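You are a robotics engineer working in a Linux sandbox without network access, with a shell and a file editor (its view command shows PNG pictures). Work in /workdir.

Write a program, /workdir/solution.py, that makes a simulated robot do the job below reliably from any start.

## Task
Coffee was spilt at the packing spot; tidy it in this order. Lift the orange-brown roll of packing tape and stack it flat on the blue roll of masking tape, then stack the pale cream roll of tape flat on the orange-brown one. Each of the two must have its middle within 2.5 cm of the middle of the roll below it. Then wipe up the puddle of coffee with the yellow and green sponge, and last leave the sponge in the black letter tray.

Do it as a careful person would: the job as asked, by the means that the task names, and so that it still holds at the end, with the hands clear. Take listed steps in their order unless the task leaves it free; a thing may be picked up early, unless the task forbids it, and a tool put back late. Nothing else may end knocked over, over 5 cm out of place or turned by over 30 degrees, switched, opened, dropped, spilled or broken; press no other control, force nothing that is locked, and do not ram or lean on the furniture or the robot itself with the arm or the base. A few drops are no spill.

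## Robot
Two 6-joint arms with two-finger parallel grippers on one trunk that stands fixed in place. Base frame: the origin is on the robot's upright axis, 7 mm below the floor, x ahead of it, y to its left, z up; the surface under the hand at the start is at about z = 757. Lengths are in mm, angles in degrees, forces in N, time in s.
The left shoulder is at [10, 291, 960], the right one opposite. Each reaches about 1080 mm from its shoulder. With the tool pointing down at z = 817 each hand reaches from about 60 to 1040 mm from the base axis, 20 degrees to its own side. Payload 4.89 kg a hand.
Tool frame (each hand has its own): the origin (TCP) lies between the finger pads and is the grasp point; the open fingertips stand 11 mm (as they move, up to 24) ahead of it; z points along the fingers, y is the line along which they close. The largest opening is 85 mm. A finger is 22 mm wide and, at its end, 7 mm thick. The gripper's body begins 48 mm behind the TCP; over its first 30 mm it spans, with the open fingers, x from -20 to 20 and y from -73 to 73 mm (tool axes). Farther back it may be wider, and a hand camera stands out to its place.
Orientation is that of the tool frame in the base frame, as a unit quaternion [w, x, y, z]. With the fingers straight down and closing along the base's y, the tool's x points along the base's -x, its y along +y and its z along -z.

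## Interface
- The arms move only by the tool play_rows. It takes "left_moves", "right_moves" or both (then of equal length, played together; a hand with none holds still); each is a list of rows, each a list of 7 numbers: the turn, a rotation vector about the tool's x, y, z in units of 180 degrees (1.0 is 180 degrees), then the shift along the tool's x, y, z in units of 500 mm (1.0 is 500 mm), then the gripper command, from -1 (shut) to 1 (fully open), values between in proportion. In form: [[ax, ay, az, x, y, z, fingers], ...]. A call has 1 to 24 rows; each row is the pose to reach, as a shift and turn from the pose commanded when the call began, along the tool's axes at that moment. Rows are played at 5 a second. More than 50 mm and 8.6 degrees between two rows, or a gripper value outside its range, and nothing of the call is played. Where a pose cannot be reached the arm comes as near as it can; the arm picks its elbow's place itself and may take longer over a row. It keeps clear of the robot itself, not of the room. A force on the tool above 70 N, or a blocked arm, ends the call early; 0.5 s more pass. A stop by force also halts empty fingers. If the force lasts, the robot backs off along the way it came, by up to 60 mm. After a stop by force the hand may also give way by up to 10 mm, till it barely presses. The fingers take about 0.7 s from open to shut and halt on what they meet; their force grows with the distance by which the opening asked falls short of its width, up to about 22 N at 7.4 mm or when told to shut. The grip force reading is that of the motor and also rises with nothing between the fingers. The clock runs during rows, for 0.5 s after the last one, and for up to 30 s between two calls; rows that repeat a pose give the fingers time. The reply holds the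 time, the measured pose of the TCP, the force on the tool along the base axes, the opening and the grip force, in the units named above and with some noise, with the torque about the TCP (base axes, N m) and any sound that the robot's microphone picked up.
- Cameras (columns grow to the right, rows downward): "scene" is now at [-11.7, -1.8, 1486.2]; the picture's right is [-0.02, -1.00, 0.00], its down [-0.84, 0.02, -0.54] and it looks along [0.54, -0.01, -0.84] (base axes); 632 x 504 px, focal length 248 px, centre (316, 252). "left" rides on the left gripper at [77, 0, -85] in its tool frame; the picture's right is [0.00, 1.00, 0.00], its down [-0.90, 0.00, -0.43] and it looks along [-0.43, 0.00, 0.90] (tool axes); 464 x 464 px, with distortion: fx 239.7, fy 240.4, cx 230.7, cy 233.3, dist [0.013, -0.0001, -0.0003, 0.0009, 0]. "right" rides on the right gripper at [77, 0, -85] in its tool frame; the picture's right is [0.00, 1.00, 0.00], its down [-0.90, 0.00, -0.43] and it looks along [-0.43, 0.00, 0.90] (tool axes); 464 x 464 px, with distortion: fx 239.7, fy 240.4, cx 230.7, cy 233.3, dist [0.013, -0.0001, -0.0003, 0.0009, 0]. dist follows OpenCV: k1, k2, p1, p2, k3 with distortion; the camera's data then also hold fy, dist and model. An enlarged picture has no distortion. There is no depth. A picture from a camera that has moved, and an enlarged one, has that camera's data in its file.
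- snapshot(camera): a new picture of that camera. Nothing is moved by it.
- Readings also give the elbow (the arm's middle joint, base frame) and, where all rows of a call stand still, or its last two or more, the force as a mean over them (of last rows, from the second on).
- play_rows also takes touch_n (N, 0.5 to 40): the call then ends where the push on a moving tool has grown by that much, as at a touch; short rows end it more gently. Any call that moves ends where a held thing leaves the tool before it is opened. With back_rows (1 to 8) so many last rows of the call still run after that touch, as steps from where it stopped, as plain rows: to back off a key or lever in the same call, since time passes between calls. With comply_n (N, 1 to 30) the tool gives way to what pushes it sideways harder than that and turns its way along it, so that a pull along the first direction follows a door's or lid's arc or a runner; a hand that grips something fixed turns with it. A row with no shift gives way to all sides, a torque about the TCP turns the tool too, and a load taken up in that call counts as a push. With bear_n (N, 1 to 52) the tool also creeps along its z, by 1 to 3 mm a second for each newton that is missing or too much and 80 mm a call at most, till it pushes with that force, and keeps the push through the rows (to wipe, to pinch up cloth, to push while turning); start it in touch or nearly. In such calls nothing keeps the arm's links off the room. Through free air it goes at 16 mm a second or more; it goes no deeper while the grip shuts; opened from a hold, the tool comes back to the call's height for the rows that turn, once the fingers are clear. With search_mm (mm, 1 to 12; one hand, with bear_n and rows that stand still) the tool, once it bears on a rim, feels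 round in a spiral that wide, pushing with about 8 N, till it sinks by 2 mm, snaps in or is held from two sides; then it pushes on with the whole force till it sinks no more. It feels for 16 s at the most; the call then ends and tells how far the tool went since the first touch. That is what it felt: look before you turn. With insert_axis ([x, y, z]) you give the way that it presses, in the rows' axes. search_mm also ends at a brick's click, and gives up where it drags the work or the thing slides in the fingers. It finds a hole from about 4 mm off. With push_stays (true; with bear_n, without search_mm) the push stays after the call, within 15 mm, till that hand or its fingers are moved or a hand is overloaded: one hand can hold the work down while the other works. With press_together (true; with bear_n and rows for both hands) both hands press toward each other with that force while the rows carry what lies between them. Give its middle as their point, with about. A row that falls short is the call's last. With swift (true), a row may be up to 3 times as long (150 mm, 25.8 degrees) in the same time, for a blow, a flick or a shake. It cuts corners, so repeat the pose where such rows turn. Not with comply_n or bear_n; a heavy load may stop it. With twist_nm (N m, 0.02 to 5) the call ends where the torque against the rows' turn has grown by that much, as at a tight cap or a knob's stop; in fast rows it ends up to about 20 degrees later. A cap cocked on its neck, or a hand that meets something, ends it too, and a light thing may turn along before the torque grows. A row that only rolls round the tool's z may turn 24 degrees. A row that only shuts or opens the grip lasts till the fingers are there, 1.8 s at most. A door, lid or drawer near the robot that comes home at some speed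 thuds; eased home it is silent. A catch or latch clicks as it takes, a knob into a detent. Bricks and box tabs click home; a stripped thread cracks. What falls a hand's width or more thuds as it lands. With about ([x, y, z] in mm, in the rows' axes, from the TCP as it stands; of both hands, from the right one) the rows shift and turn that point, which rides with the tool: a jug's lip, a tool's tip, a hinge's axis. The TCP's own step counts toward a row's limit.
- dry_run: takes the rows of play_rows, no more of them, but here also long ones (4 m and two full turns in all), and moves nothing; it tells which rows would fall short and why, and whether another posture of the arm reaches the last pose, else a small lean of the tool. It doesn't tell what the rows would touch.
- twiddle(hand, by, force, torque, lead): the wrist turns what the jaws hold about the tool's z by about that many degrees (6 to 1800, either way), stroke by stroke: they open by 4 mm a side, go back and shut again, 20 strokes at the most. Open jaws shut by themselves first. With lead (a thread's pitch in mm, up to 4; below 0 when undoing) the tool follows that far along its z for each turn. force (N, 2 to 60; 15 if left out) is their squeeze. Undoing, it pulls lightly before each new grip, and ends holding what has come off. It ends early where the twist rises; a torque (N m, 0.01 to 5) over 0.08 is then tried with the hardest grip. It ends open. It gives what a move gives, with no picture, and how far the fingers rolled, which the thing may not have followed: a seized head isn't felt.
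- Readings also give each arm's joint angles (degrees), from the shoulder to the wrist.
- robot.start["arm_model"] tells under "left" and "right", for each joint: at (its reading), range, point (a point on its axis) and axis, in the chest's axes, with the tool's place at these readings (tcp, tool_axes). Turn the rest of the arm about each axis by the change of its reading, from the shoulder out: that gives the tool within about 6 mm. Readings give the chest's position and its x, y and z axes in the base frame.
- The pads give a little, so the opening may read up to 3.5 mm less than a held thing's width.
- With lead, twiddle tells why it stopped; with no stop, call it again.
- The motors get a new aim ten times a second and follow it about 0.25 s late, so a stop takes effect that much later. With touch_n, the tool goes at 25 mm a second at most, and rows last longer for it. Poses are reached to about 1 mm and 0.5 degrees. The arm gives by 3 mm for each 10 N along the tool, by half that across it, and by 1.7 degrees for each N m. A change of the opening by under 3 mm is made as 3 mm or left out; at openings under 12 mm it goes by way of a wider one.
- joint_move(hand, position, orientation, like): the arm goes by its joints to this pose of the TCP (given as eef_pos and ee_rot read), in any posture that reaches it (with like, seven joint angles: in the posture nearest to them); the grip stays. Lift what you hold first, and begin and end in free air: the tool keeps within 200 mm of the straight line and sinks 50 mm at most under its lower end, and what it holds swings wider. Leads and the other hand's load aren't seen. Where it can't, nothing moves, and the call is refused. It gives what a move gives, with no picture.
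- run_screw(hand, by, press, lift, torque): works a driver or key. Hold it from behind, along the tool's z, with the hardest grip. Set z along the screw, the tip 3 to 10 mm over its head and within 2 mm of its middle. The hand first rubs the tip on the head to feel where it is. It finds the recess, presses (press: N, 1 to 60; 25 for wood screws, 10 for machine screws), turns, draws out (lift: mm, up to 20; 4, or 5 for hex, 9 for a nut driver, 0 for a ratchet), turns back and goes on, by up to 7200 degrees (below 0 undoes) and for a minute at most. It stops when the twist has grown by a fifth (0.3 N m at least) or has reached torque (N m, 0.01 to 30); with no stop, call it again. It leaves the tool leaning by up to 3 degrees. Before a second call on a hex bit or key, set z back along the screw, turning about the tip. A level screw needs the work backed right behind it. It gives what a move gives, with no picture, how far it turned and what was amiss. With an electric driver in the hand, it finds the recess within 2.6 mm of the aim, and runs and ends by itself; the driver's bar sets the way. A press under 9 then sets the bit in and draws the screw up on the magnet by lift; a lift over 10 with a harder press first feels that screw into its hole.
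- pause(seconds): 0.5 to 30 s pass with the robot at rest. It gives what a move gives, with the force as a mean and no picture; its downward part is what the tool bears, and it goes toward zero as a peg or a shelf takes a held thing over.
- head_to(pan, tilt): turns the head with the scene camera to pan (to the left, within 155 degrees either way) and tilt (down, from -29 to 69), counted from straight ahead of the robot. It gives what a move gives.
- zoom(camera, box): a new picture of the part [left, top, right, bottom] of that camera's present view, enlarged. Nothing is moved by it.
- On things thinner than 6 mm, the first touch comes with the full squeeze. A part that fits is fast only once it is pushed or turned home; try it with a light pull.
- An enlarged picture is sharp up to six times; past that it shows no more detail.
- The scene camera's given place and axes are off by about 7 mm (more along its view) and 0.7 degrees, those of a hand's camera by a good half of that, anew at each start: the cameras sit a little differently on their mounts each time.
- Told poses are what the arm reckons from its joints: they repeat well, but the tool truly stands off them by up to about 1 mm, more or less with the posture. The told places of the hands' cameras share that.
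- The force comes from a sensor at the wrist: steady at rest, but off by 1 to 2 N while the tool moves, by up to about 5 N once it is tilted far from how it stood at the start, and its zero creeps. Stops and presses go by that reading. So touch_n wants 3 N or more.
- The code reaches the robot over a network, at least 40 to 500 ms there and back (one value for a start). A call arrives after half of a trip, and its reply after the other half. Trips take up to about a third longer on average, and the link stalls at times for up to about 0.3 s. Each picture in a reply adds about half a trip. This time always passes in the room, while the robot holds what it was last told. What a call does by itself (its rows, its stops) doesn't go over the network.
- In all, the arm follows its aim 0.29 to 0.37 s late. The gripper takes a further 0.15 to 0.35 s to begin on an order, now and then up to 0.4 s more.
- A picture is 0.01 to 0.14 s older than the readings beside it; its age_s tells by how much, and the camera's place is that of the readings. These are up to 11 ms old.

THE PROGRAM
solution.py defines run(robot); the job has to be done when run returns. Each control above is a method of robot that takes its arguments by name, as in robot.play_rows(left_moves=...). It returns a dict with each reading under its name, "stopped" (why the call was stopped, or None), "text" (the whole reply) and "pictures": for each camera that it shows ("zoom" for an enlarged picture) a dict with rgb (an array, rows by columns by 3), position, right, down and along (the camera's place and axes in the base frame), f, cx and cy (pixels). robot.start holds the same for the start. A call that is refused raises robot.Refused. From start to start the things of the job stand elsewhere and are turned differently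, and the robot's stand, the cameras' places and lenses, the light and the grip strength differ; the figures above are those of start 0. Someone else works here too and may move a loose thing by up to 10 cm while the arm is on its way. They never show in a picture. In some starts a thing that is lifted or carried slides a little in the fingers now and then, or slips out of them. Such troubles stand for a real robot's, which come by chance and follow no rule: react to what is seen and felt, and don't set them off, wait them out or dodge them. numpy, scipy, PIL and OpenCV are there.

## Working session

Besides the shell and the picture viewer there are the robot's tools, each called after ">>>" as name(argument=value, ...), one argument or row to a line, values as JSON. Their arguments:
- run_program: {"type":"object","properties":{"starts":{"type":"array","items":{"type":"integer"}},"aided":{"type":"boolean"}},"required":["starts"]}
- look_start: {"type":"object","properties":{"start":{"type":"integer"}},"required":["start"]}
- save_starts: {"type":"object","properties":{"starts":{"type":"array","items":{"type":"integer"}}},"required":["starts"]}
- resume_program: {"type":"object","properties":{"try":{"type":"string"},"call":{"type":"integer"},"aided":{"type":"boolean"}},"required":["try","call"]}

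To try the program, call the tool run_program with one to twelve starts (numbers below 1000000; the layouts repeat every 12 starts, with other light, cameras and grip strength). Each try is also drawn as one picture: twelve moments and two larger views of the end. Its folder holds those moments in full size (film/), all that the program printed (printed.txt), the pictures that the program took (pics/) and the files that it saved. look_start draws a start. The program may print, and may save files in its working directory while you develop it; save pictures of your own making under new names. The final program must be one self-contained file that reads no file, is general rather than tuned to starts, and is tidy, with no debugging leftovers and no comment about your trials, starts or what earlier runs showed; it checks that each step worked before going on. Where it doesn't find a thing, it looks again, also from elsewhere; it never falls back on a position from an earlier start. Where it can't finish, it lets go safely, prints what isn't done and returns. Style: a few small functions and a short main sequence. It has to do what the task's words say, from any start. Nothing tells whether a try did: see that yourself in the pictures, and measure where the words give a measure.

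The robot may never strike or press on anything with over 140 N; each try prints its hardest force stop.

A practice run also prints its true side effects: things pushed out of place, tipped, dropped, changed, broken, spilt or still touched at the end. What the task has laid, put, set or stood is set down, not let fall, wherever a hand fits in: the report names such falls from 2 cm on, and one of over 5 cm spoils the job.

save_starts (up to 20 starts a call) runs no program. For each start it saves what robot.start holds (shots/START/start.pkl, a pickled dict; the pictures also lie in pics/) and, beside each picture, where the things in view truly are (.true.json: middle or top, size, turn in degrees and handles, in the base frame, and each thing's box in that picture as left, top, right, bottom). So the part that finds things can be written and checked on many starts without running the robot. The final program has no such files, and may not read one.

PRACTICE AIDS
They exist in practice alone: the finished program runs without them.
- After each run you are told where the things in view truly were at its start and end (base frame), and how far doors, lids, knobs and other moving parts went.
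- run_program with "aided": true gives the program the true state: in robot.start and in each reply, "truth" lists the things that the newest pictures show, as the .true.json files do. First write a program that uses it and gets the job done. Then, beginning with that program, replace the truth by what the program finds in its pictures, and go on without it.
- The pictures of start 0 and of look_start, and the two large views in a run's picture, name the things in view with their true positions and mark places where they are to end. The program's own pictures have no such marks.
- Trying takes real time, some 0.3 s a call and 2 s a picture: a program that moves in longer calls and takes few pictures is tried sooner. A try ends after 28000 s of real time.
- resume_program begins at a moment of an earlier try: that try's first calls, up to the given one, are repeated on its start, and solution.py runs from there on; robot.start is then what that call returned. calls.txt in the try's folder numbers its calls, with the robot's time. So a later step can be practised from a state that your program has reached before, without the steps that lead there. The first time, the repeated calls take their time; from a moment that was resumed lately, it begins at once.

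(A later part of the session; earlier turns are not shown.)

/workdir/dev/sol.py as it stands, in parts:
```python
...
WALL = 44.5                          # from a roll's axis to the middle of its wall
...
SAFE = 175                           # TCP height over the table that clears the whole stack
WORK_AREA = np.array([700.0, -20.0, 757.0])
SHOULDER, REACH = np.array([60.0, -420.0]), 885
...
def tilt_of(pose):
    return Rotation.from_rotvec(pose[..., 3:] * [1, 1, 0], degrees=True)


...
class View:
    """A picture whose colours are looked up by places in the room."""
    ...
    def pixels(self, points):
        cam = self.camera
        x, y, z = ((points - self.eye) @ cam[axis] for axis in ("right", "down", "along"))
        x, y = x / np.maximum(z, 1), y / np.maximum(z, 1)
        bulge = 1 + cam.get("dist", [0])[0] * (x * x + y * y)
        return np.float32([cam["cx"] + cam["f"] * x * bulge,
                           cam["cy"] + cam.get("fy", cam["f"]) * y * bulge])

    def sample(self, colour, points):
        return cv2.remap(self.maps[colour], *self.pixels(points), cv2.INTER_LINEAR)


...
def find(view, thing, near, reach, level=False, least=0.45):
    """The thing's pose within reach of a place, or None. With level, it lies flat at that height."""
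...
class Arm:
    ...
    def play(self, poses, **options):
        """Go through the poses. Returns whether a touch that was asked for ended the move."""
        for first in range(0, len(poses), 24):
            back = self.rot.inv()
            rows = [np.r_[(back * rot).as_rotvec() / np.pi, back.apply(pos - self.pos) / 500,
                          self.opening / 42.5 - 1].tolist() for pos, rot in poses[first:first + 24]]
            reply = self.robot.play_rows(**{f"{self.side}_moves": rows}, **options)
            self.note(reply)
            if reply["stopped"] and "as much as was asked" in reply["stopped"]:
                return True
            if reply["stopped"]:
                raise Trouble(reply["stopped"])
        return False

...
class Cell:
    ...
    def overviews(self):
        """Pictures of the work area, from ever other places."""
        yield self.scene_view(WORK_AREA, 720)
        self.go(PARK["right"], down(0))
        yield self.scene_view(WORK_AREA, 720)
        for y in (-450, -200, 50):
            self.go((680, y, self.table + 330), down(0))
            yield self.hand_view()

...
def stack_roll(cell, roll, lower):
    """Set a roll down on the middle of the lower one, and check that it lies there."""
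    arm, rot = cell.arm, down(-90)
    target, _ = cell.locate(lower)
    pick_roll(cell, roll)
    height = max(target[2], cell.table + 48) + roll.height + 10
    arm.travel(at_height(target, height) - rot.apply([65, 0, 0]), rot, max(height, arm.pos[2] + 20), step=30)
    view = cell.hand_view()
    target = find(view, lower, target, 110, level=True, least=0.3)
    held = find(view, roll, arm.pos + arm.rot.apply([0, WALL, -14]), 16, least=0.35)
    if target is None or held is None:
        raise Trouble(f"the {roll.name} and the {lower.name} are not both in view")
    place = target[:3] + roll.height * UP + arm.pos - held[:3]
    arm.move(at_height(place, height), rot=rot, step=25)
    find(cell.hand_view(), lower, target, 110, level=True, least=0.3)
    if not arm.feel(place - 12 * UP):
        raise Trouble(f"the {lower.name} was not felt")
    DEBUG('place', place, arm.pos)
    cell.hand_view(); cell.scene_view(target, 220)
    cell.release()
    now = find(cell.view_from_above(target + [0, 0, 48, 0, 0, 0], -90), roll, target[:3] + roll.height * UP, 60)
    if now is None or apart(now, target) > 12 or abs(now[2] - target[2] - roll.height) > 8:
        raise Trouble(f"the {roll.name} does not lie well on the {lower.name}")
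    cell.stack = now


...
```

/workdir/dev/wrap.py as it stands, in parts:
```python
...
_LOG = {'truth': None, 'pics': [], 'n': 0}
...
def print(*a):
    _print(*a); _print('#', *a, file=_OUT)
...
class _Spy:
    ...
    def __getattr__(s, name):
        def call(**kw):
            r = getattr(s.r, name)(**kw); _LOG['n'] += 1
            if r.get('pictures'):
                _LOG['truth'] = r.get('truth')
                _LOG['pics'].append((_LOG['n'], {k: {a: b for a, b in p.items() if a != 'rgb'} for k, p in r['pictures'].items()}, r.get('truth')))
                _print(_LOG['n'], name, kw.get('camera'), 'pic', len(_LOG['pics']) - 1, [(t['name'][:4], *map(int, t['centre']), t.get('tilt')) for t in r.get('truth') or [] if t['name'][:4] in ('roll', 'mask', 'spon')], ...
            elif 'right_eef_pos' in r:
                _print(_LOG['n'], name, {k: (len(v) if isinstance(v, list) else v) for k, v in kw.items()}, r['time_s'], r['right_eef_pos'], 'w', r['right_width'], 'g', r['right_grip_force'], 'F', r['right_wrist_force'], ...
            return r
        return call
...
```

View /workdir/pics/m.png

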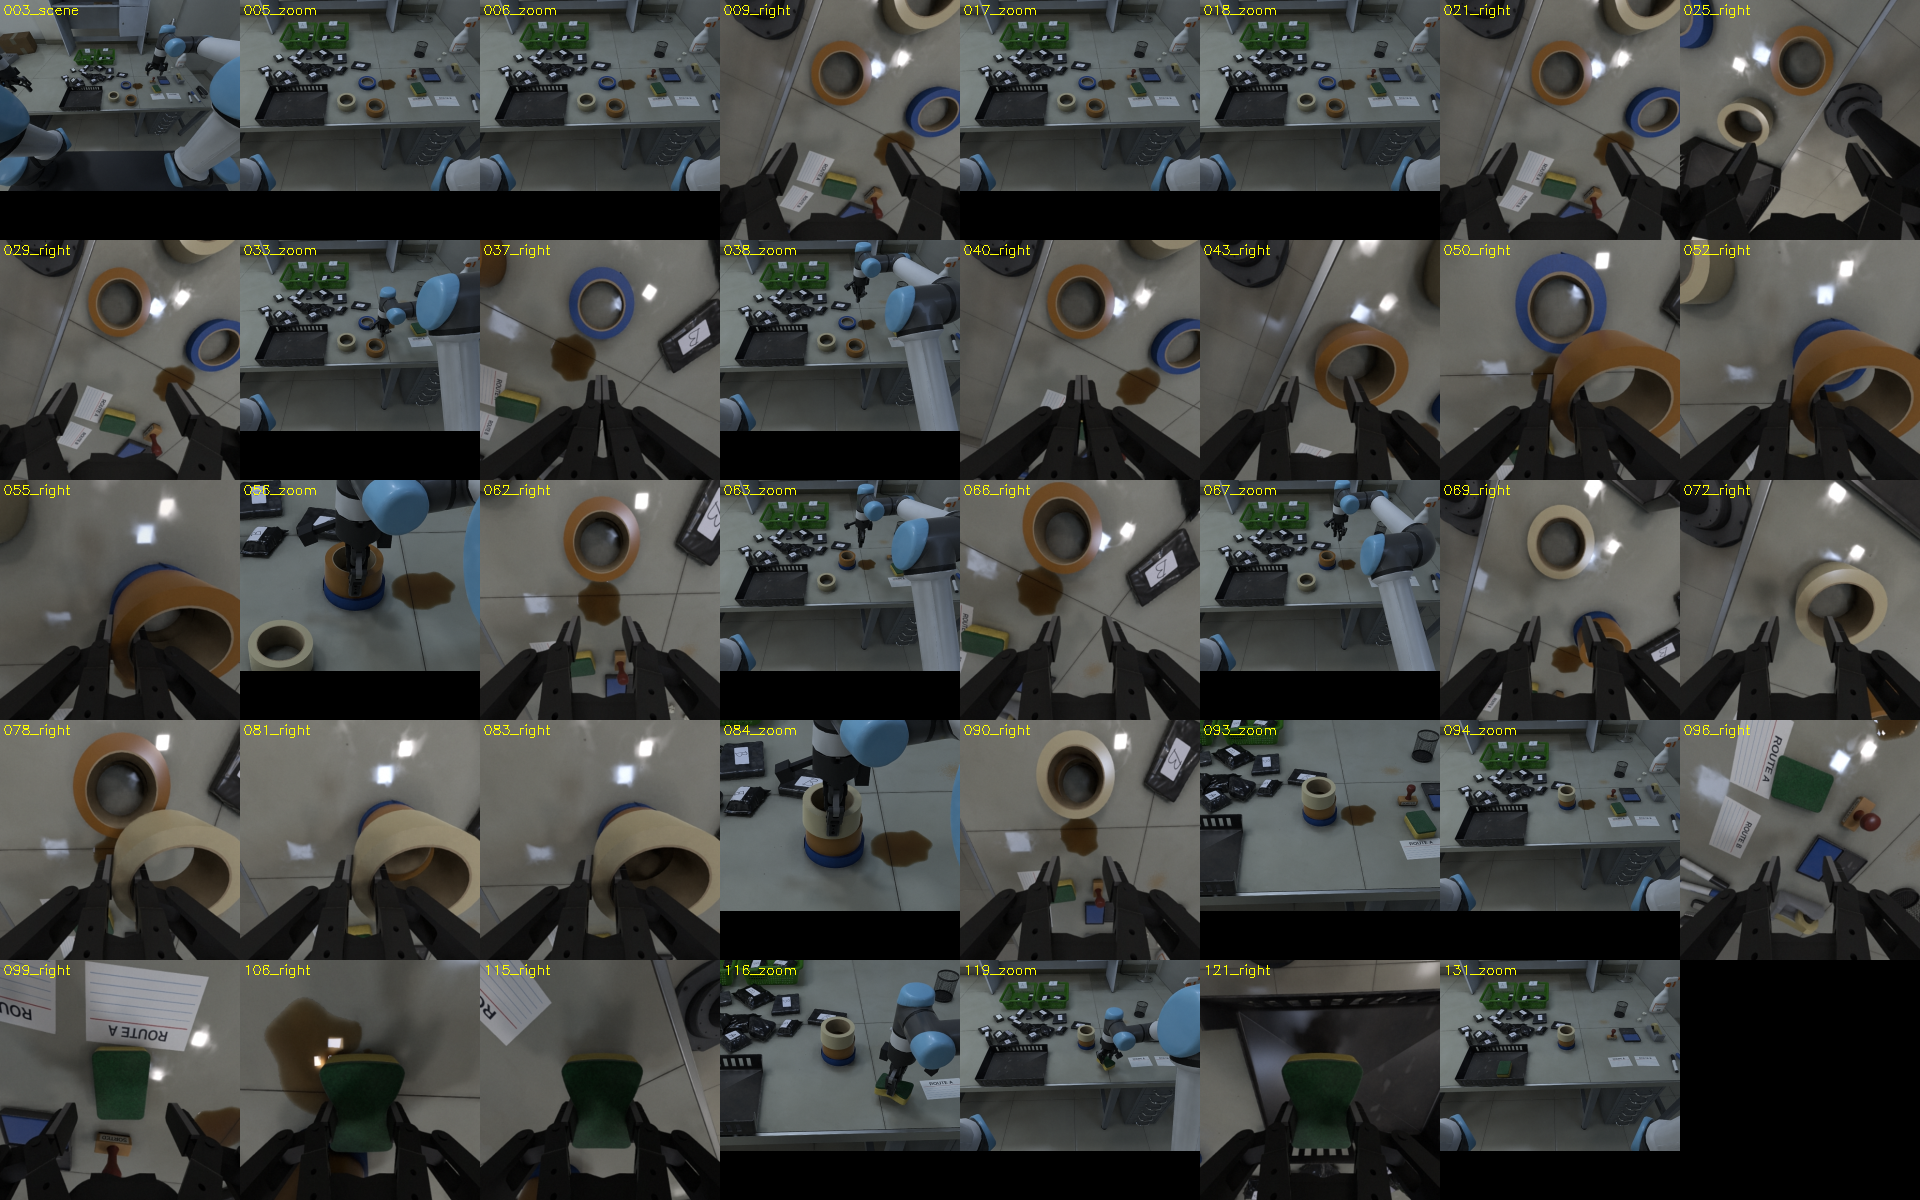

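```bash
cd /workdir; cat > dev/data.py <<'EOF'
import pickle, glob, cv2, numpy as np, types, os
np.set_printoptions(precision=1,suppress=True,linewidth=200)
def load_sol(path='/workdir/dev/sol.py'):
    S=types.ModuleType('sol'); S.last=[]
    S.DEBUG=lambda *a: S.last.append(a)
    exec(compile(open(path).read(),path,'exec'),S.__dict__); return S
def pics(run):
    run=run if os.path.isdir(run) else '/workdir/runs/'+run
    L=pickle.load(open(run+'/log.pkl','rb'))
    fs=[f for f in sorted(glob.glob(run+'/pics/*.png')) if '/000_' not in f][-len(L):]
    out=[]
    for (n,p,T),f in zip(L,fs):
        (cam,p),=p.items(); assert cam in os.path.basename(f),(cam,f)
        out.append((cam,dict(p,rgb=cv2.imread(f)[...,::-1].copy()),T,f))
    return out
EOF
cat > dev/t2.py <<'EOF'
import sys; sys.path.insert(0,'dev'); from data import *
S=load_sol(); P=pics('005_start1'); ims=[];ms=[]
for i,th,k in [(14,S.ORANGE,0),(22,S.CREAM,1),(23,S.CREAM,1),(24,S.CREAM,1)]:
    cam,p,T,f=P[i]; v=S.View(p)
    c=np.array([t for t in T if t['name'].startswith('roll')][k]['centre'])+[0,0,24]
    pose=S.find(v,th,c,10,least=0); print(pose[:3]-c,pose[3:5],S.last[-1][2])
    im=np.clip(p['rgb'][...,::-1]*1.4,0,255).astype(np.uint8).copy()
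    for r in (S.BORE,th.half):
        for u in v.pixels(pose[:3]+r*S.tilt_of(pose).apply(S.CIRCLE)).T: cv2.circle(im,tuple(map(int,u)),1,(0,0,255),-1)
    ims.append(im); ms.append(cv2.cvtColor(np.uint8(v.maps[th.colour]*255),cv2.COLOR_GRAY2BGR))
    if i==22:
        np.set_printoptions(precision=2)
        rs=np.arange(34,57,1.0); print(np.c_[rs,np.median(v.sample('shade',pose[:3]+rs[:,None,None]*S.CIRCLE),1)].T)
cv2.imwrite('pics/m.png',np.vstack([np.hstack(ims),np.hstack(ms)]))
EOF
python3 dev/t2.py
```

```text
[ 2.4 -1.3  1.2] [-1.4  0.1] 0.5148799
[1.9 1.6 1. ] [ 3.1 -3.2] 0.8737074
[[34.   35.   36.   37.   38.   39.   40.   41.   42.   43.   44.   45.   46.   47.   48.   49.   50.   51.   52.   53.   54.   55.   56.  ]
 [-0.69 -0.62 -0.53 -0.26  0.03  0.16  0.25  0.29  0.29  0.29  0.28  0.28  0.28  0.29  0.29  0.29  0.29  0.24  0.08 -0.07 -0.08 -0.06 -0.05]
 [-0.83 -0.76 -0.68 -0.39 -0.08  0.08  0.18  0.22  0.22  0.22  0.22  0.22  0.22  0.22  0.22  0.22  0.22  0.19  0.04 -0.1  -0.09 -0.06 -0.06]
 [-1.02 -0.94 -0.88 -0.55 -0.22 -0.05  0.05  0.09  0.09  0.09  0.09  0.09  0.09  0.09  0.09  0.1   0.09  0.08 -0.04 -0.14 -0.1  -0.07 -0.06]]
[1.86 1.28 1.54] [ 2.52 -1.12] 0.7728651
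[10.   -5.46 -8.62] [-6.17 -3.21] 0.43782577
```

View /workdir/pics/m.png

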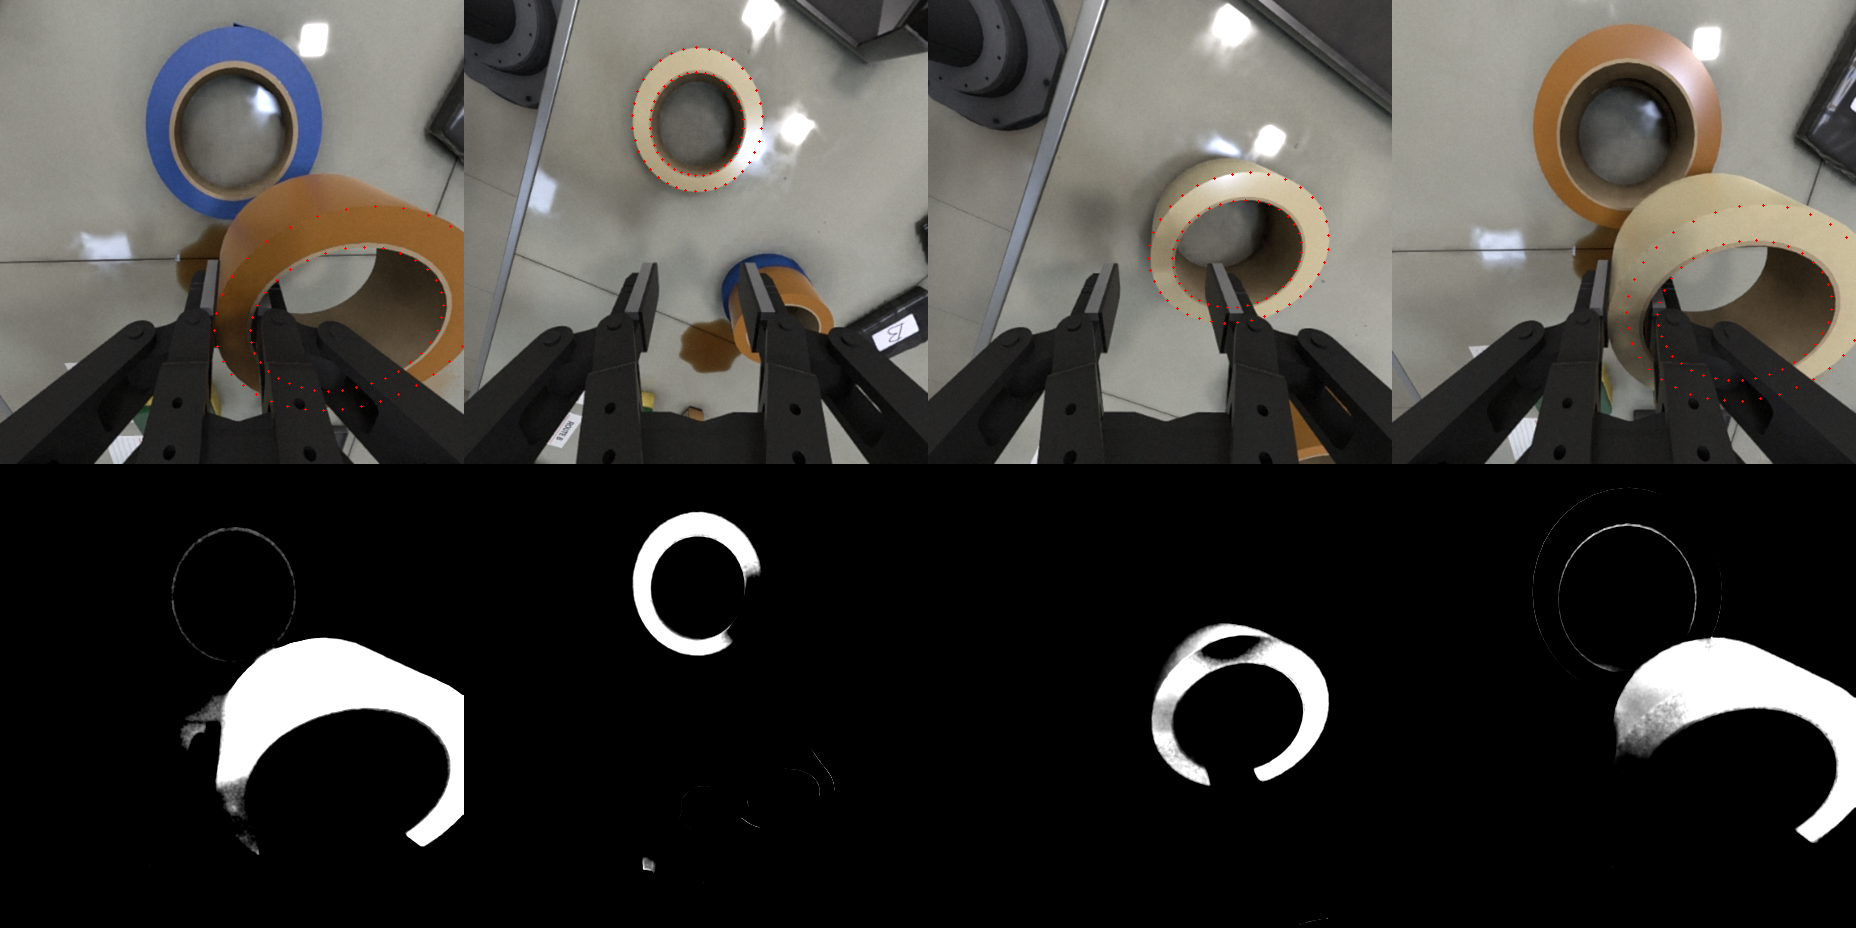

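```bash
cd /workdir; python3 - <<'EOF'
s=open('dev/sol.py').read()
s=s.replace("""        for first in range(0, len(poses), 24):
""","""        for first in range(0, len(poses), 23):
""").replace("for pos, rot in poses[first:first + 24]]","for pos, rot in poses[max(first - 1, 0):first + 23]]")
s=s.replace("WORK_AREA, 720","WORK_AREA, 880").replace("[700.0, -20.0, 757.0]","[700.0, 0.0, 757.0]")
s=s.replace("""    if target is None or held is None:
""","""    held = arm.pos + arm.rot.apply([0, WALL, -14])
    if target is None or held is None:
""")
open('dev/sol.py','w').write(s)
w=open('dev/wrap.py').read()
w=w.replace("""r.get('truth')))
""","""r.get('truth'), _LOG.get('tcp')))
""").replace("""            elif 'right_eef_pos' in r:
""","""            elif 'right_eef_pos' in r:
                _LOG['tcp'] = (r['right_eef_pos'], r['right_ee_rot'], r['right_width'])
""")
open('dev/wrap.py','w').write(w)
d=open('dev/data.py').read()
d=d.replace("for (n,p,T),f in","for (n,p,T,*tcp),f in").replace("dict(p,rgb=","dict(p,n=n,tcp=tcp[0] if tcp else None,rgb=")
open('dev/data.py','w').write(d)
EOF
cat dev/sol.py dev/wrap.py > solution.py
```

```text
(no output)
```

>>> run_program(
  starts=[2,3,4,5,6,7,8,9,10,11,12,13],
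  aided=true,
)

```text
start 2: the program ran to its end; ended at 199 s after 98 calls; force stops 0; side effects: none; picture: runs/006_start2/film.png
truly, at the start (base frame, mm): roll of packing tape middle [542.0, -242.0, 773.0], turned -30.0 degrees; masking tape middle [774.0, -109.0, 761.0], turned -136.0 degrees; roll of packing tape middle [518.0, -53.0, 773.0], turned -106.0 degrees; sponge middle [463.0, -380.0, 765.0]; docket tray middle [533.0, 266.0, 781.0], turned 3.0 degrees; docket middle [592.0, -452.0, 749.0], turned -83.0 degrees; 10 by 8 by 4 cm soft parcel middle [791.0, 215.0, 767.0], turned -52.0 degrees; 9 by 9 by 4 cm bundled parcel middle [843.0, 135.0, 775.0], turned -10.0 degrees; 10 by 6 by 3 cm soft parcel middle [871.0, 37.0, 763.0], turned -22.0 degrees; 13 by 6 by 4 cm bundled parcel middle [710.0, 364.0, 771.0], turned -59.0 degrees; docket middle [599.0, -612.0, 749.0], turned -90.0 degrees; rubber stamp middle [802.0, -442.0, 787.0], turned -87.0 degrees; 15 by 10 by 3 cm soft parcel middle [889.0, 209.0, 764.0], turned -77.0 degrees; 9 by 7 by 4 cm soft parcel middle [869.0, 282.0, 782.0], turned -20.0 degrees; 11 by 7 by 5 cm bundled parcel middle [769.0, 433.0, 778.0], turned -140.0 degrees; 11 by 7 by 3 cm soft parcel middle [814.0, 395.0, 762.0], turned -130.0 degrees
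truly, at the end (base frame, mm): roll of packing tape middle [774.0, -109.0, 798.0], turned -60.0 degrees; masking tape middle [774.0, -109.0, 761.0], turned -136.0 degrees; roll of packing tape middle [774.0, -109.0, 846.0], turned -136.0 degrees; sponge middle [541.0, 272.0, 769.0]; docket tray middle [533.0, 266.0, 782.0], turned 3.0 degrees; docket middle [599.0, -612.0, 749.0], turned -90.0 degrees; docket middle [592.0, -452.0, 749.0], turned -83.0 degrees; marker pen middle [576.0, -763.0, 758.0], turned -12.0 degrees; marker pen middle [589.0, -822.0, 758.0], turned 9.0 degrees; 10 by 3 by 7 cm boxed parcel middle [743.0, 494.0, 782.0], turned -157.0 degrees
truly, parts that move: top drawer slides from 0 (shut) to 315 (open) mm: 0 at the start, 0 to 0 on the way, 0 at the end
Done: measure the table
Done: stack the orange-brown roll
Done: stack the cream roll
Done: wipe up the coffee
Done: leave the sponge in the tray
cpu 5

start 3: the program ran to its end; ended at 202 s after 106 calls; force stops 0; side effects: none; picture: runs/006_start3/film.png
truly, at the start (base frame, mm): roll of packing tape middle [495.0, -90.0, 775.0], turned 47.0 degrees; masking tape middle [703.0, 77.0, 763.0], turned -176.0 degrees; roll of packing tape middle [519.0, 55.0, 775.0], turned 175.0 degrees; sponge middle [538.0, -258.0, 767.0]; docket tray middle [541.0, 402.0, 783.0], turned -176.0 degrees; rubber stamp middle [807.0, -394.0, 789.0], turned -89.0 degrees; docket middle [597.0, -396.0, 751.0], turned -85.0 degrees; ink pad middle [838.0, -524.0, 759.0], turned -89.0 degrees; docket middle [599.0, -556.0, 751.0], turned -92.0 degrees; 13 by 6 by 4 cm bundled parcel middle [744.0, 414.0, 773.0], turned -61.0 degrees; 10 by 8 by 4 cm soft parcel middle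 [820.0, 263.0, 769.0], turned -54.0 degrees; 9 by 9 by 4 cm bundled parcel middle [869.0, 181.0, 776.0], turned -12.0 degrees; 13 by 8 by 2 cm boxed parcel middle [943.0, -56.0, 760.0], turned -105.0 degrees; 11 by 7 by 5 cm bundled parcel middle [806.0, 481.0, 779.0], turned -142.0 degrees; 9 by 7 by 4 cm soft parcel middle [901.0, 327.0, 784.0], turned -22.0 degrees; tape dispenser middle [841.0, -694.0, 787.0], turned 1.0 degrees
truly, at the end (base frame, mm): roll of packing tape middle [703.0, 76.0, 800.0], turned 5.0 degrees; masking tape middle [703.0, 77.0, 763.0], turned -176.0 degrees; roll of packing tape middle [702.0, 76.0, 848.0], turned 69.0 degrees; sponge middle [523.0, 334.0, 771.0]; docket tray middle [541.0, 402.0, 783.0], turned -176.0 degrees; docket middle [599.0, -556.0, 751.0], turned -92.0 degrees; marker pen middle [571.0, -707.0, 760.0], turned -14.0 degrees; docket middle [597.0, -396.0, 751.0], turned -85.0 degrees; marker pen middle [581.0, -767.0, 760.0], turned 7.0 degrees; stapler arm middle [634.0, -846.0, 792.0], turned to -0.0 degrees (shut 0.0, open 9.0)
truly, parts that move: stapler arm turns from 0 (shut) to 9 (open) degrees: -0 at the start, -0 to -0 on the way, -0 at the end; top drawer slides from 0 (shut) to 315 (open) mm: 0 at the start, 0 to 0 on the way, 0 at the end
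Setback: row 1 steps farther than a row can; nothing moved
Done: measure the table
Done: stack the orange-brown roll
Done: stack the cream roll
Done: wipe up the coffee
Done: leave the sponge in the tray
cpu 6

start 4: the program ran to its end; ended at 226 s after 126 calls; force stops 0; side effects: none; picture: runs/006_start4/film.png
truly, at the start (base frame, mm): roll of packing tape middle [651.0, -182.0, 777.0], turned 104.0 degrees; masking tape middle [849.0, -136.0, 766.0], turned 108.0 degrees; roll of packing tape middle [668.0, -6.0, 777.0], turned -97.0 degrees; sponge middle [617.0, -324.0, 769.0]; docket tray middle [629.0, 248.0, 786.0], turned 2.0 degrees; docket middle [684.0, -471.0, 753.0], turned -84.0 degrees; 13 by 6 by 4 cm bundled parcel middle [806.0, 344.0, 775.0], turned -60.0 degrees; 10 by 8 by 4 cm soft parcel middle [886.0, 195.0, 771.0], turned -52.0 degrees; docket middle [690.0, -630.0, 753.0], turned -91.0 degrees
truly, at the end (base frame, mm): roll of packing tape middle [848.0, -135.0, 802.0], turned 74.0 degrees; masking tape middle [849.0, -136.0, 766.0], turned 108.0 degrees; roll of packing tape middle [848.0, -134.0, 850.0], turned -127.0 degrees; sponge middle [626.0, 252.0, 773.0]; docket tray middle [629.0, 248.0, 786.0], turned 2.0 degrees; docket middle [684.0, -471.0, 753.0], turned -84.0 degrees; docket middle [690.0, -630.0, 753.0], turned -91.0 degrees; marker pen middle [666.0, -782.0, 762.0], turned -13.0 degrees
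truly, parts that move: top drawer slides from 0 (shut) to 315 (open) mm: 0 at the start, 0 to 0 on the way, 0 at the end
Setback: row 1 steps farther than a row can; nothing moved
Setback: row 1 steps farther than a row can; nothing moved
Setback: row 1 steps farther than a row can; nothing moved
Done: measure the table
Done: stack the orange-brown roll
Done: stack the cream roll
Done: wipe up the coffee
Done: leave the sponge in the tray
cpu 6

start 5: the program ran to its end; ended at 217 s after 97 calls; force stops 0; side effects: none; picture: runs/006_start5/film.png
truly, at the start (base frame, mm): roll of packing tape middle [666.0, -139.0, 767.0], turned 171.0 degrees; masking tape middle [799.0, -73.0, 756.0], turned -79.0 degrees; roll of packing tape middle [543.0, -4.0, 767.0], turned 179.0 degrees; sponge middle [727.0, -280.0, 760.0]; docket tray middle [592.0, 294.0, 776.0], turned 7.0 degrees; docket middle [704.0, -418.0, 744.0], turned -79.0 degrees; rubber stamp middle [912.0, -392.0, 781.0], turned -83.0 degrees; docket middle [723.0, -576.0, 744.0], turned -86.0 degrees; 13 by 6 by 4 cm bundled parcel middle [761.0, 404.0, 765.0], turned -55.0 degrees; 10 by 8 by 4 cm soft parcel middle [853.0, 262.0, 761.0], turned -48.0 degrees; ink pad middle [957.0, -518.0, 751.0], turned -83.0 degrees; 9 by 9 by 4 cm bundled parcel middle [910.0, 187.0, 769.0], turned -6.0 degrees
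truly, at the end (base frame, mm): roll of packing tape middle [798.0, -72.0, 792.0], turned 140.0 degrees; masking tape middle [799.0, -73.0, 756.0], turned -79.0 degrees; roll of packing tape middle [797.0, -71.0, 840.0], turned 134.0 degrees; sponge middle [586.0, 293.0, 764.0]; docket tray middle [592.0, 294.0, 776.0], turned 7.0 degrees; docket middle [723.0, -576.0, 744.0], turned -86.0 degrees; docket middle [704.0, -418.0, 744.0], turned -79.0 degrees; marker pen middle [711.0, -729.0, 752.0], turned -8.0 degrees
truly, parts that move: top drawer slides from 0 (shut) to 315 (open) mm: 0 at the start, 0 to 0 on the way, 0 at the end
Done: measure the table
Done: stack the orange-brown roll
Done: stack the cream roll
Done: wipe up the coffee
Done: leave the sponge in the tray
cpu 5

start 6: the program ran to its end; ended at 231 s after 122 calls; force stops 0; side effects: none; picture: runs/006_start6/film.png
truly, at the start (base frame, mm): roll of packing tape middle [665.0, -115.0, 766.0], turned 9.0 degrees; masking tape middle [854.0, -73.0, 755.0], turned -144.0 degrees; roll of packing tape middle [589.0, 18.0, 766.0], turned 167.0 degrees; sponge middle [580.0, -301.0, 758.0]; docket tray middle [613.0, 304.0, 775.0], turned 5.0 degrees; docket middle [698.0, -412.0, 742.0], turned -81.0 degrees; docket middle [712.0, -571.0, 742.0], turned -88.0 degrees; rubber stamp middle [908.0, -394.0, 780.0], turned -85.0 degrees; 10 by 8 by 4 cm soft parcel middle [872.0, 262.0, 760.0], turned -50.0 degrees; 13 by 6 by 4 cm bundled parcel middle [786.0, 408.0, 764.0], turned -57.0 degrees
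truly, at the end (base frame, mm): roll of packing tape middle [853.0, -74.0, 791.0], turned -19.0 degrees; masking tape middle [854.0, -73.0, 755.0], turned -144.0 degrees; roll of packing tape middle [853.0, -74.0, 839.0], turned 121.0 degrees; sponge middle [583.0, 293.0, 762.0]; docket tray middle [613.0, 304.0, 775.0], turned 5.0 degrees; docket middle [712.0, -571.0, 742.0], turned -88.0 degrees; docket middle [698.0, -412.0, 742.0], turned -81.0 degrees; marker pen middle [694.0, -723.0, 751.0], turned -10.0 degrees
truly, parts that move: top drawer slides from 0 (shut) to 315 (open) mm: 0 at the start, 0 to 0 on the way, 0 at the end
Setback: row 1 steps farther than a row can; nothing moved
Done: measure the table
Setback: the orange-brown roll is no longer where it was
Done: stack the orange-brown roll
Done: stack the cream roll
Done: wipe up the coffee
Done: leave the sponge in the tray
cpu 7

start 7: the program ran to its end; ended at 43 s after 35 calls; force stops 0; side effects: sponge was laid on the spill, not wiped over it; picture: runs/006_start7/film.png
truly, at the start (base frame, mm): roll of packing tape middle [516.0, -99.0, 768.0], turned -13.0 degrees; masking tape middle [767.0, 17.0, 756.0], turned -55.0 degrees; roll of packing tape middle [591.0, 75.0, 768.0], turned 162.0 degrees; sponge middle [656.0, -189.0, 760.0]; docket tray middle [559.0, 350.0, 776.0], turned 5.0 degrees; docket middle [648.0, -365.0, 744.0], turned -81.0 degrees; 13 by 6 by 4 cm bundled parcel middle [731.0, 455.0, 766.0], turned -57.0 degrees; 10 by 8 by 4 cm soft parcel middle [818.0, 310.0, 762.0], turned -49.0 degrees; docket middle [663.0, -525.0, 744.0], turned -88.0 degrees; rubber stamp middle [857.0, -346.0, 782.0], turned -85.0 degrees; 9 by 9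 by 4 cm bundled parcel middle [874.0, 232.0, 769.0], turned -8.0 degrees; 11 by 7 by 5 cm bundled parcel middle [788.0, 526.0, 772.0], turned -138.0 degrees; 9 by 7 by 4 cm soft parcel middle [894.0, 379.0, 777.0], turned -18.0 degrees; 11 by 7 by 3 cm soft parcel middle [834.0, 491.0, 757.0], turned -128.0 degrees; 10 by 3 by 7 cm boxed parcel middle [759.0, 586.0, 776.0], turned -155.0 degrees; 15 by 10 by 3 cm soft parcel middle [917.0, 308.0, 759.0], turned -75.0 degrees
truly, at the end (base frame, mm): roll of packing tape middle [516.0, -99.0, 768.0], turned -13.0 degrees; masking tape middle [767.0, 17.0, 756.0], turned -55.0 degrees; roll of packing tape middle [591.0, 75.0, 768.0], turned 162.0 degrees; sponge middle [656.0, -189.0, 760.0]; docket tray middle [559.0, 350.0, 776.0], turned 5.0 degrees
Setback: row 1 steps farther than a row can; nothing moved
Setback: row 1 steps farther than a row can; nothing moved
Setback: row 1 steps farther than a row can; nothing moved
Setback: row 1 steps farther than a row can; nothing moved
Setback: row 1 steps farther than a row can; nothing moved
Setback: row 1 steps farther than a row can; nothing moved
Not done: measure the table
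Not done: stack the orange-brown roll
Not done: stack the cream roll
Not done: wipe up the coffee
Not done: leave the sponge in the tray
cpu 1

start 8: the program ran to its end; ended at 84 s after 53 calls; force stops 0; side effects: sponge was laid on the spill, not wiped over it; picture: runs/006_start8/film.png
truly, at the start (base frame, mm): roll of packing tape middle [592.0, -237.0, 774.0], turned -94.0 degrees; masking tape middle [766.0, -217.0, 763.0], turned 67.0 degrees; roll of packing tape middle [505.0, -44.0, 774.0], turned -2.0 degrees; sponge middle [633.0, -401.0, 767.0]; docket tray middle [590.0, 226.0, 783.0], turned 173.0 degrees; docket middle [580.0, -528.0, 751.0], turned -91.0 degrees; rubber stamp middle [789.0, -545.0, 788.0], turned -95.0 degrees; docket middle [567.0, -687.0, 751.0], turned -98.0 degrees; ink pad middle [809.0, -677.0, 758.0], turned -95.0 degrees; marker pen middle [526.0, -835.0, 759.0], turned -20.0 degrees; 13 by 6 by 4 cm bundled parcel middle [799.0, 266.0, 772.0], turned -66.0 degrees; 10 by 8 by 4 cm soft parcel middle [861.0, 109.0, 768.0], turned -59.0 degrees
truly, at the end (base frame, mm): roll of packing tape middle [592.0, -237.0, 774.0], turned -94.0 degrees; masking tape middle [766.0, -217.0, 763.0], turned 67.0 degrees; roll of packing tape middle [505.0, -44.0, 774.0], turned -2.0 degrees; sponge middle [633.0, -401.0, 767.0]; docket tray middle [590.0, 226.0, 783.0], turned 173.0 degrees
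Setback: row 1 steps farther than a row can; nothing moved
Setback: row 1 steps farther than a row can; nothing moved
Setback: row 1 steps farther than a row can; nothing moved
Setback: row 1 steps farther than a row can; nothing moved
Setback: row 1 steps farther than a row can; nothing moved
Setback: row 1 steps farther than a row can; nothing moved
Not done: measure the table
Not done: stack the orange-brown roll
Not done: stack the cream roll
Not done: wipe up the coffee
Not done: leave the sponge in the tray
cpu 2

start 9: the program ran to its end; ended at 204 s after 119 calls; force stops 0; side effects: none; picture: runs/006_start9/film.png
truly, at the start (base frame, mm): roll of packing tape middle [556.0, -69.0, 778.0], turned 146.0 degrees; masking tape middle [754.0, 76.0, 766.0], turned -175.0 degrees; roll of packing tape middle [552.0, 73.0, 778.0], turned -86.0 degrees; sponge middle [671.0, -223.0, 770.0]; docket tray middle [588.0, 354.0, 786.0], turned 5.0 degrees; docket middle [671.0, -361.0, 754.0], turned -81.0 degrees; docket middle [684.0, -521.0, 754.0], turned -88.0 degrees; rubber stamp middle [881.0, -344.0, 792.0], turned -85.0 degrees; ink pad middle [921.0, -471.0, 762.0], turned -85.0 degrees; 13 by 6 by 4 cm bundled parcel middle [761.0, 458.0, 776.0], turned -57.0 degrees; 10 by 8 by 4 cm soft parcel middle [847.0, 312.0, 772.0], turned -50.0 degrees; marker pen middle [666.0, -673.0, 763.0], turned -10.0 degrees; tape dispenser middle [935.0, -641.0, 790.0], turned 5.0 degrees; 9 by 9 by 4 cm bundled parcel middle [902.0, 234.0, 779.0], turned -8.0 degrees; 11 by 7 by 5 cm bundled parcel middle [818.0, 529.0, 782.0], turned -138.0 degrees; marker pen middle [681.0, -732.0, 763.0], turned 11.0 degrees
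truly, at the end (base frame, mm): roll of packing tape middle [754.0, 76.0, 803.0], turned 117.0 degrees; masking tape middle [754.0, 76.0, 766.0], turned -175.0 degrees; roll of packing tape middle [754.0, 76.0, 851.0], turned -130.0 degrees; sponge middle [559.0, 306.0, 774.0]; docket tray middle [588.0, 354.0, 786.0], turned 5.0 degrees; docket middle [684.0, -521.0, 754.0], turned -88.0 degrees; marker pen middle [666.0, -673.0, 763.0], turned -10.0 degrees; docket middle [671.0, -361.0, 754.0], turned -81.0 degrees; marker pen middle [681.0, -732.0, 763.0], turned 11.0 degrees
truly, parts that move: top drawer slides from 0 (shut) to 315 (open) mm: 0 at the start, 0 to 0 on the way, 0 at the end
Setback: row 1 steps farther than a row can; nothing moved
Setback: row 1 steps farther than a row can; nothing moved
Done: measure the table
Done: stack the orange-brown roll
Done: stack the cream roll
Done: wipe up the coffee
Done: leave the sponge in the tray
cpu 6

start 10: the program ran to its end; ended at 184 s after 99 calls; force stops 0; side effects: none; picture: runs/006_start10/film.png
truly, at the start (base frame, mm): roll of packing tape middle [581.0, -136.0, 778.0], turned 173.0 degrees; masking tape middle [871.0, -84.0, 766.0], turned -165.0 degrees; roll of packing tape middle [562.0, 18.0, 778.0], turned 97.0 degrees; sponge middle [807.0, -355.0, 770.0]; docket tray middle [580.0, 367.0, 786.0], turned -172.0 degrees; docket middle [695.0, -408.0, 754.0], turned -81.0 degrees; docket middle [707.0, -567.0, 754.0], turned -88.0 degrees; rubber stamp middle [904.0, -391.0, 792.0], turned -85.0 degrees; 13 by 6 by 4 cm bundled parcel middle [786.0, 411.0, 776.0], turned -57.0 degrees; marker pen middle [689.0, -719.0, 763.0], turned -10.0 degrees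; ink pad middle [944.0, -518.0, 762.0], turned -85.0 degrees; 10 by 8 by 4 cm soft parcel middle [871.0, 266.0, 772.0], turned -50.0 degrees
truly, at the end (base frame, mm): roll of packing tape middle [871.0, -84.0, 803.0], turned 143.0 degrees; masking tape middle [871.0, -84.0, 766.0], turned -165.0 degrees; roll of packing tape middle [870.0, -84.0, 851.0], turned 8.0 degrees; sponge middle [565.0, 302.0, 774.0]; docket tray middle [580.0, 367.0, 786.0], turned -172.0 degrees; docket middle [707.0, -567.0, 754.0], turned -88.0 degrees; docket middle [695.0, -408.0, 754.0], turned -81.0 degrees; marker pen middle [689.0, -719.0, 763.0], turned -10.0 degrees
truly, parts that move: top drawer slides from 0 (shut) to 315 (open) mm: 0 at the start, 0 to 0 on the way, 0 at the end; second drawer slides from 0 (shut) to 315 (open) mm: 0 at the start, 0 to 0 on the way, 0 at the end
Done: measure the table
Done: stack the orange-brown roll
Done: stack the cream roll
Done: wipe up the coffee
Done: leave the sponge in the tray
cpu 5

start 11: the program ran to its end; ended at 61 s after 41 calls; force stops 0; side effects: sponge was laid on the spill, not wiped over it; picture: runs/006_start11/film.png
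truly, at the start (base frame, mm): roll of packing tape middle [551.0, -156.0, 781.0], turned 93.0 degrees; masking tape middle [716.0, -79.0, 769.0], turned -93.0 degrees; roll of packing tape middle [484.0, -10.0, 781.0], turned 69.0 degrees; sponge middle [602.0, -300.0, 773.0]; docket tray middle [527.0, 273.0, 789.0], turned 4.0 degrees; docket middle [603.0, -444.0, 757.0], turned -82.0 degrees; docket middle [614.0, -603.0, 757.0], turned -89.0 degrees; rubber stamp middle [813.0, -429.0, 795.0], turned -86.0 degrees; 10 by 8 by 4 cm soft parcel middle [786.0, 228.0, 775.0], turned -50.0 degrees; 9 by 9 by 4 cm bundled parcel middle [840.0, 149.0, 782.0], turned -9.0 degrees; 13 by 6 by 4 cm bundled parcel middle [701.0, 374.0, 779.0], turned -58.0 degrees; ink pad middle [851.0, -557.0, 765.0], turned -86.0 degrees; 10 by 6 by 3 cm soft parcel middle [870.0, 52.0, 771.0], turned -20.0 degrees
truly, at the end (base frame, mm): roll of packing tape middle [551.0, -156.0, 781.0], turned 93.0 degrees; masking tape middle [716.0, -79.0, 769.0], turned -93.0 degrees; roll of packing tape middle [484.0, -10.0, 781.0], turned 69.0 degrees; sponge middle [602.0, -300.0, 773.0]; docket tray middle [527.0, 273.0, 789.0], turned 4.0 degrees; 10 by 3 by 7 cm boxed parcel middle [732.0, 505.0, 789.0], turned -156.0 degrees
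Setback: row 1 steps farther than a row can; nothing moved
Setback: row 1 steps farther than a row can; nothing moved
Setback: row 1 steps farther than a row can; nothing moved
Setback: row 1 steps farther than a row can; nothing moved
Setback: row 1 steps farther than a row can; nothing moved
Setback: row 1 steps farther than a row can; nothing moved
Not done: measure the table
Not done: stack the orange-brown roll
Not done: stack the cream roll
Not done: wipe up the coffee
Not done: leave the sponge in the tray
cpu 1

start 12: the program ran to its end; ended at 44 s after 35 calls; force stops 0; side effects: sponge was laid on the spill, not wiped over it; picture: runs/006_start12/film.png
truly, at the start (base frame, mm): roll of packing tape middle [540.0, -152.0, 782.0], turned -101.0 degrees; masking tape middle [785.0, -135.0, 770.0], turned 45.0 degrees; roll of packing tape middle [576.0, -8.0, 782.0], turned 69.0 degrees; sponge middle [514.0, -373.0, 774.0]; docket tray middle [638.0, 267.0, 790.0], turned -3.0 degrees; docket middle [626.0, -454.0, 758.0], turned -89.0 degrees; rubber stamp middle [835.0, -464.0, 796.0], turned -93.0 degrees; 13 by 6 by 4 cm bundled parcel middle [823.0, 346.0, 780.0], turned -65.0 degrees; docket middle [617.0, -613.0, 758.0], turned -96.0 degrees; 10 by 8 by 4 cm soft parcel middle [889.0, 191.0, 776.0], turned -57.0 degrees; 9 by 9 by 4 cm bundled parcel middle [933.0, 106.0, 783.0], turned -16.0 degrees
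truly, at the end (base frame, mm): roll of packing tape middle [540.0, -152.0, 782.0], turned -101.0 degrees; masking tape middle [785.0, -135.0, 770.0], turned 45.0 degrees; roll of packing tape middle [576.0, -8.0, 782.0], turned 69.0 degrees; sponge middle [514.0, -373.0, 774.0]; docket tray middle [638.0, 267.0, 790.0], turned -3.0 degrees
Setback: row 1 steps farther than a row can; nothing moved
Setback: row 1 steps farther than a row can; nothing moved
Setback: row 1 steps farther than a row can; nothing moved
Setback: row 1 steps farther than a row can; nothing moved
Setback: row 1 steps farther than a row can; nothing moved
Setback: row 1 steps farther than a row can; nothing moved
Not done: measure the table
Not done: stack the orange-brown roll
Not done: stack the cream roll
Not done: wipe up the coffee
Not done: leave the sponge in the tray
cpu 1

start 13: the program ran to its end; ended at 221 s after 126 calls; force stops 0; side effects: none; picture: runs/006_start13/film.png
truly, at the start (base frame, mm): roll of packing tape middle [599.0, -113.0, 773.0], turned 166.0 degrees; masking tape middle [821.0, -79.0, 761.0], turned 179.0 degrees; roll of packing tape middle [643.0, 48.0, 773.0], turned 8.0 degrees; sponge middle [755.0, -393.0, 765.0]; docket tray middle [625.0, 332.0, 781.0], turned 1.0 degrees; docket middle [667.0, -387.0, 749.0], turned -85.0 degrees; docket middle [671.0, -547.0, 749.0], turned -92.0 degrees; rubber stamp middle [877.0, -382.0, 787.0], turned -89.0 degrees; ink pad middle [910.0, -511.0, 757.0], turned -89.0 degrees; marker pen middle [644.0, -698.0, 758.0], turned -14.0 degrees
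truly, at the end (base frame, mm): roll of packing tape middle [821.0, -76.0, 798.0], turned 138.0 degrees; masking tape middle [822.0, -77.0, 761.0], turned -179.0 degrees; roll of packing tape middle [820.0, -74.0, 846.0], turned -19.0 degrees; sponge middle [604.0, 274.0, 769.0]; docket tray middle [625.0, 332.0, 781.0], turned 1.0 degrees; docket middle [671.0, -547.0, 749.0], turned -92.0 degrees; marker pen middle [644.0, -698.0, 758.0], turned -14.0 degrees; docket middle [667.0, -387.0, 749.0], turned -85.0 degrees; marker pen middle [656.0, -758.0, 758.0], turned 7.0 degrees
truly, parts that move: top drawer slides from 0 (shut) to 315 (open) mm: 0 at the start, 0 to 0 on the way, 0 at the end; stapler arm turns from 0 (shut) to 9 (open) degrees: -0 at the start, -0 to -0 on the way, -0 at the end; second drawer slides from 0 (shut) to 315 (open) mm: 0 at the start, 0 to 0 on the way, 0 at the end
Setback: row 1 steps farther than a row can; nothing moved
Setback: row 1 steps farther than a row can; nothing moved
Setback: row 1 steps farther than a row can; nothing moved
Done: measure the table
Done: stack the orange-brown roll
Done: stack the cream roll
Done: wipe up the coffee
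Done: leave the sponge in the tray
cpu 6
```

```bash
cd /workdir; cat > dev/tr.sh <<'EOF'
#!/bin/bash
sed -e "s/play_rows {'right_moves': //" -e "s/(right hand): the force on the tool changed by.*/TOUCH/" -e "s/'roll', //g; s/'mask', /B /; s/'spon', /S /; s/, None)/)/" /workdir/runs/$1/trace.txt | cut -c1-${2:-210}
EOF
chmod +x dev/tr.sh; dev/tr.sh 006_start7 130 | sed -n 8,14p;  dev/tr.sh 006_start6 | grep -B9 -A1 "no longer"; grep -h "dbg coffee" runs/006*/trace.txt | awk '{print $3,$NF}' | tr '\n' ';'; echo; grep -h "dbg calib" runs/006*/trace.txt; grep -h "find black" runs/006*/trace.txt | awk 'NR%2' | sed 's/.*q=//' | tr '\n' ';'
```

```text
7 14} 11.0 [538.2, -160.4, 931.8] w 85.3 g 0.1 F [0.3, -0.1, -0.3] []
8 snapshot right pic 3 [(516, -99, 768, 0), (B 767, 17, 756, 0), (591, 75, 768, 0), (S 656, -189, 760)]
   find orange [ 520.  -102.3  787.5   -1.4    0.4   -3.2] q=1.01 err [ 4.  -3.3 -4.5]
9 23} 16.6 [487.7, -46.6, 931.7] w 85.3 g 0.1 F [0.6, -0.6, 0.2] []
10 5} 18.3 [484.8, -41.9, 931.5] w 85.3 g 0.0 F [-0.2, -1.0, 0.3] []
11 snapshot right pic 4 [(516, -99, 768, 0), (B 767, 17, 756, 0), (591, 75, 768, 0), (S 656, -189, 760)]
   find orange [512.  -95.  788.7  -2.1  -0.3   1. ] q=1.10 err [-4.   4.  -3.3]
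31 snapshot right pic 11 [(665, -115, 766, 0), (B 854, -73, 755, 0), (589, 18, 766, 0), (S 580, -301, 758)]
   find blue [852.7 -74.9 771.2   6.8  -4.8  -7. ] q=1.04 err [-1.3 -1.9  3.7]
32 zoom scene pic 12 [(665, -115, 766, 0), (B 854, -73, 755, 0), (589, 18, 766, 0), (S 580, -301, 758)]
   find orange [ 664.9 -114.6  788.6    0.     0.    -3.4] q=0.89 err [-0.1  0.4 -1.4]
33 8} 70.7 [699.5, -175.8, 915.1] w 0.0 g 22.8 F [0.3, -0.2, -0.4] []
34 snapshot right pic 13 [(665, -115, 766, 0), (B 854, -73, 755, 0), (589, 18, 766, 0), (S 580, -301, 758)]
   find orange [ 664.8 -115.   788.9   -1.1   -3.9   -2.9] q=0.97 err [-0.2 -0.  -1.1]
35 8} 73.6 [626.1, -136.9, 825.2] w 46.3 g 0.1 F [-0.3, 0.2, 0.0] []
36 snapshot right pic 14 [(715, -155, 766, 0), (B 854, -73, 755, 0), (589, 18, 766, 0), (S 580, -301, 758)]
# Setback: the orange-brown roll is no longer where it was
37 2} 75.5 [626.0, -137.0, 825.2] w 74.4 g 0.0 F [-0.4, 0.1, -0.3] []
9200 28.403791384036793;0 28.403791384036793;8620 20.0;0 20.0;8816 49.9056183589898;0 49.9056183589898;8192 185.3379373409825;0 185.3379373409825;8828 42.0;0 42.0;9164 46.83968105745953;0 46.83968105745953;9244 39.999999999999986;0 39.999999999999986;9048 146.40553352119602;0 146.40553352119602;
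   dbg calib 753.5 [ 6.3  0.5 -5.5] [ 4.6 -6.2  6. ]
   dbg calib 748.8 [ 0.7 -1.3  0. ] [-6.4  7.1 -0.3]
   dbg calib 748.9 [-3.6  1.1 -1.1] [-6.8  3.8  0.3]
   dbg calib 750.8 [ 3.1 -0.5 -1.4] [10.2 -1.4  1.5]
   dbg calib 753.4 [-2.6  4.6 -1.2] [ 0.8 12.8  0.7]
   dbg calib 744.1 [-4.5  1.7  3.1] [ 8.9 11.3 -3.3]
   dbg calib 740.6 [ 1.6  0.5 -0.7] [20.9 -2.6  0.5]
   dbg calib 753.7 [-1.4 -0.9  6.7] [ 8.6 11.1 -6.7]
0.44 err [  9.  -11.4  -0.5];0.82 err [ 6.9  3.6 -0.2];0.77 err [ 8.1  5.3 -0.1];0.56 err [  8.3 -16.3  -0.2];0.74 err [ 6.9  5.3 -0.6];0.61 err [11.2 11.9  0.1];0.65 err [-3.1 11.6 -2.4];0.49 err [-3.6 14.4 -0.3];
```

```bash
cd /workdir; dev/tr.sh 006_start7 130 | sed -n 15,22p; python3 - <<'EOF'
import sys; sys.path.insert(0,'dev'); from data import *
from scipy.spatial.transform import Rotation as R
for cam,p,T,f in pics('006_start8')[:12]:
    x=R.from_quat(np.roll(p['tcp'][1],-1)).apply([-1,0,0]); print(p['n'],round(np.degrees(np.arctan2(x[1],x[0]))),end='; ')
EOF
echo; dev/tr.sh 006_start8 130 | grep -B2 -m2 Setback
```

```text
12 23} 21.6 [514.9, -92.6, 931.4] w 85.3 g 0.2 F [-0.1, -0.5, -0.5] []
# Setback: row 1 steps farther than a row can; nothing moved
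13 2} 22.8 [514.9, -92.6, 931.4] w 85.3 g 0.0 F [-0.5, -0.8, -0.5] []
14 4} 24.4 [514.9, -92.7, 986.7] w 85.3 g 0.2 F [0.2, -0.1, -0.4] []
15 23} 25.4 [514.0, -92.7, 986.5] w 85.3 g 0.2 F [0.5, -0.3, -0.1] []
# Setback: row 1 steps farther than a row can; nothing moved
16 2} 26.6 [514.0, -92.8, 986.5] w 85.3 g 0.1 F [0.3, 0.0, -0.1] []
17 4} 28.2 [513.9, -93.2, 1042.0] w 85.3 g 0.1 F [-0.5, -0.7, -0.5] []
3 0; 5 0; 6 0; 8 -60; 14 0; 15 0; 17 -60; 23 0; 24 0; 26 -60; 32 0; 33 0; 
   find orange [ 590.2 -229.9  787.2   -1.7   -2.7    3.3] q=1.00 err [ -1.8   7.1 -10.8]
9 23} 15.1 [584.8, -222.5, 931.8] w 85.2 g 0.0 F [-0.5, -0.6, -0.4] []
# Setback: row 1 steps farther than a row can; nothing moved
--
   find orange [ 590.4 -230.3  787.6   -1.6   -1.4   -3.6] q=1.01 err [ -1.6   6.7 -10.4]
18 23} 32.5 [584.8, -221.5, 931.5] w 85.2 g 0.0 F [0.0, -0.5, -0.6] []
# Setback: row 1 steps farther than a row can; nothing moved
```

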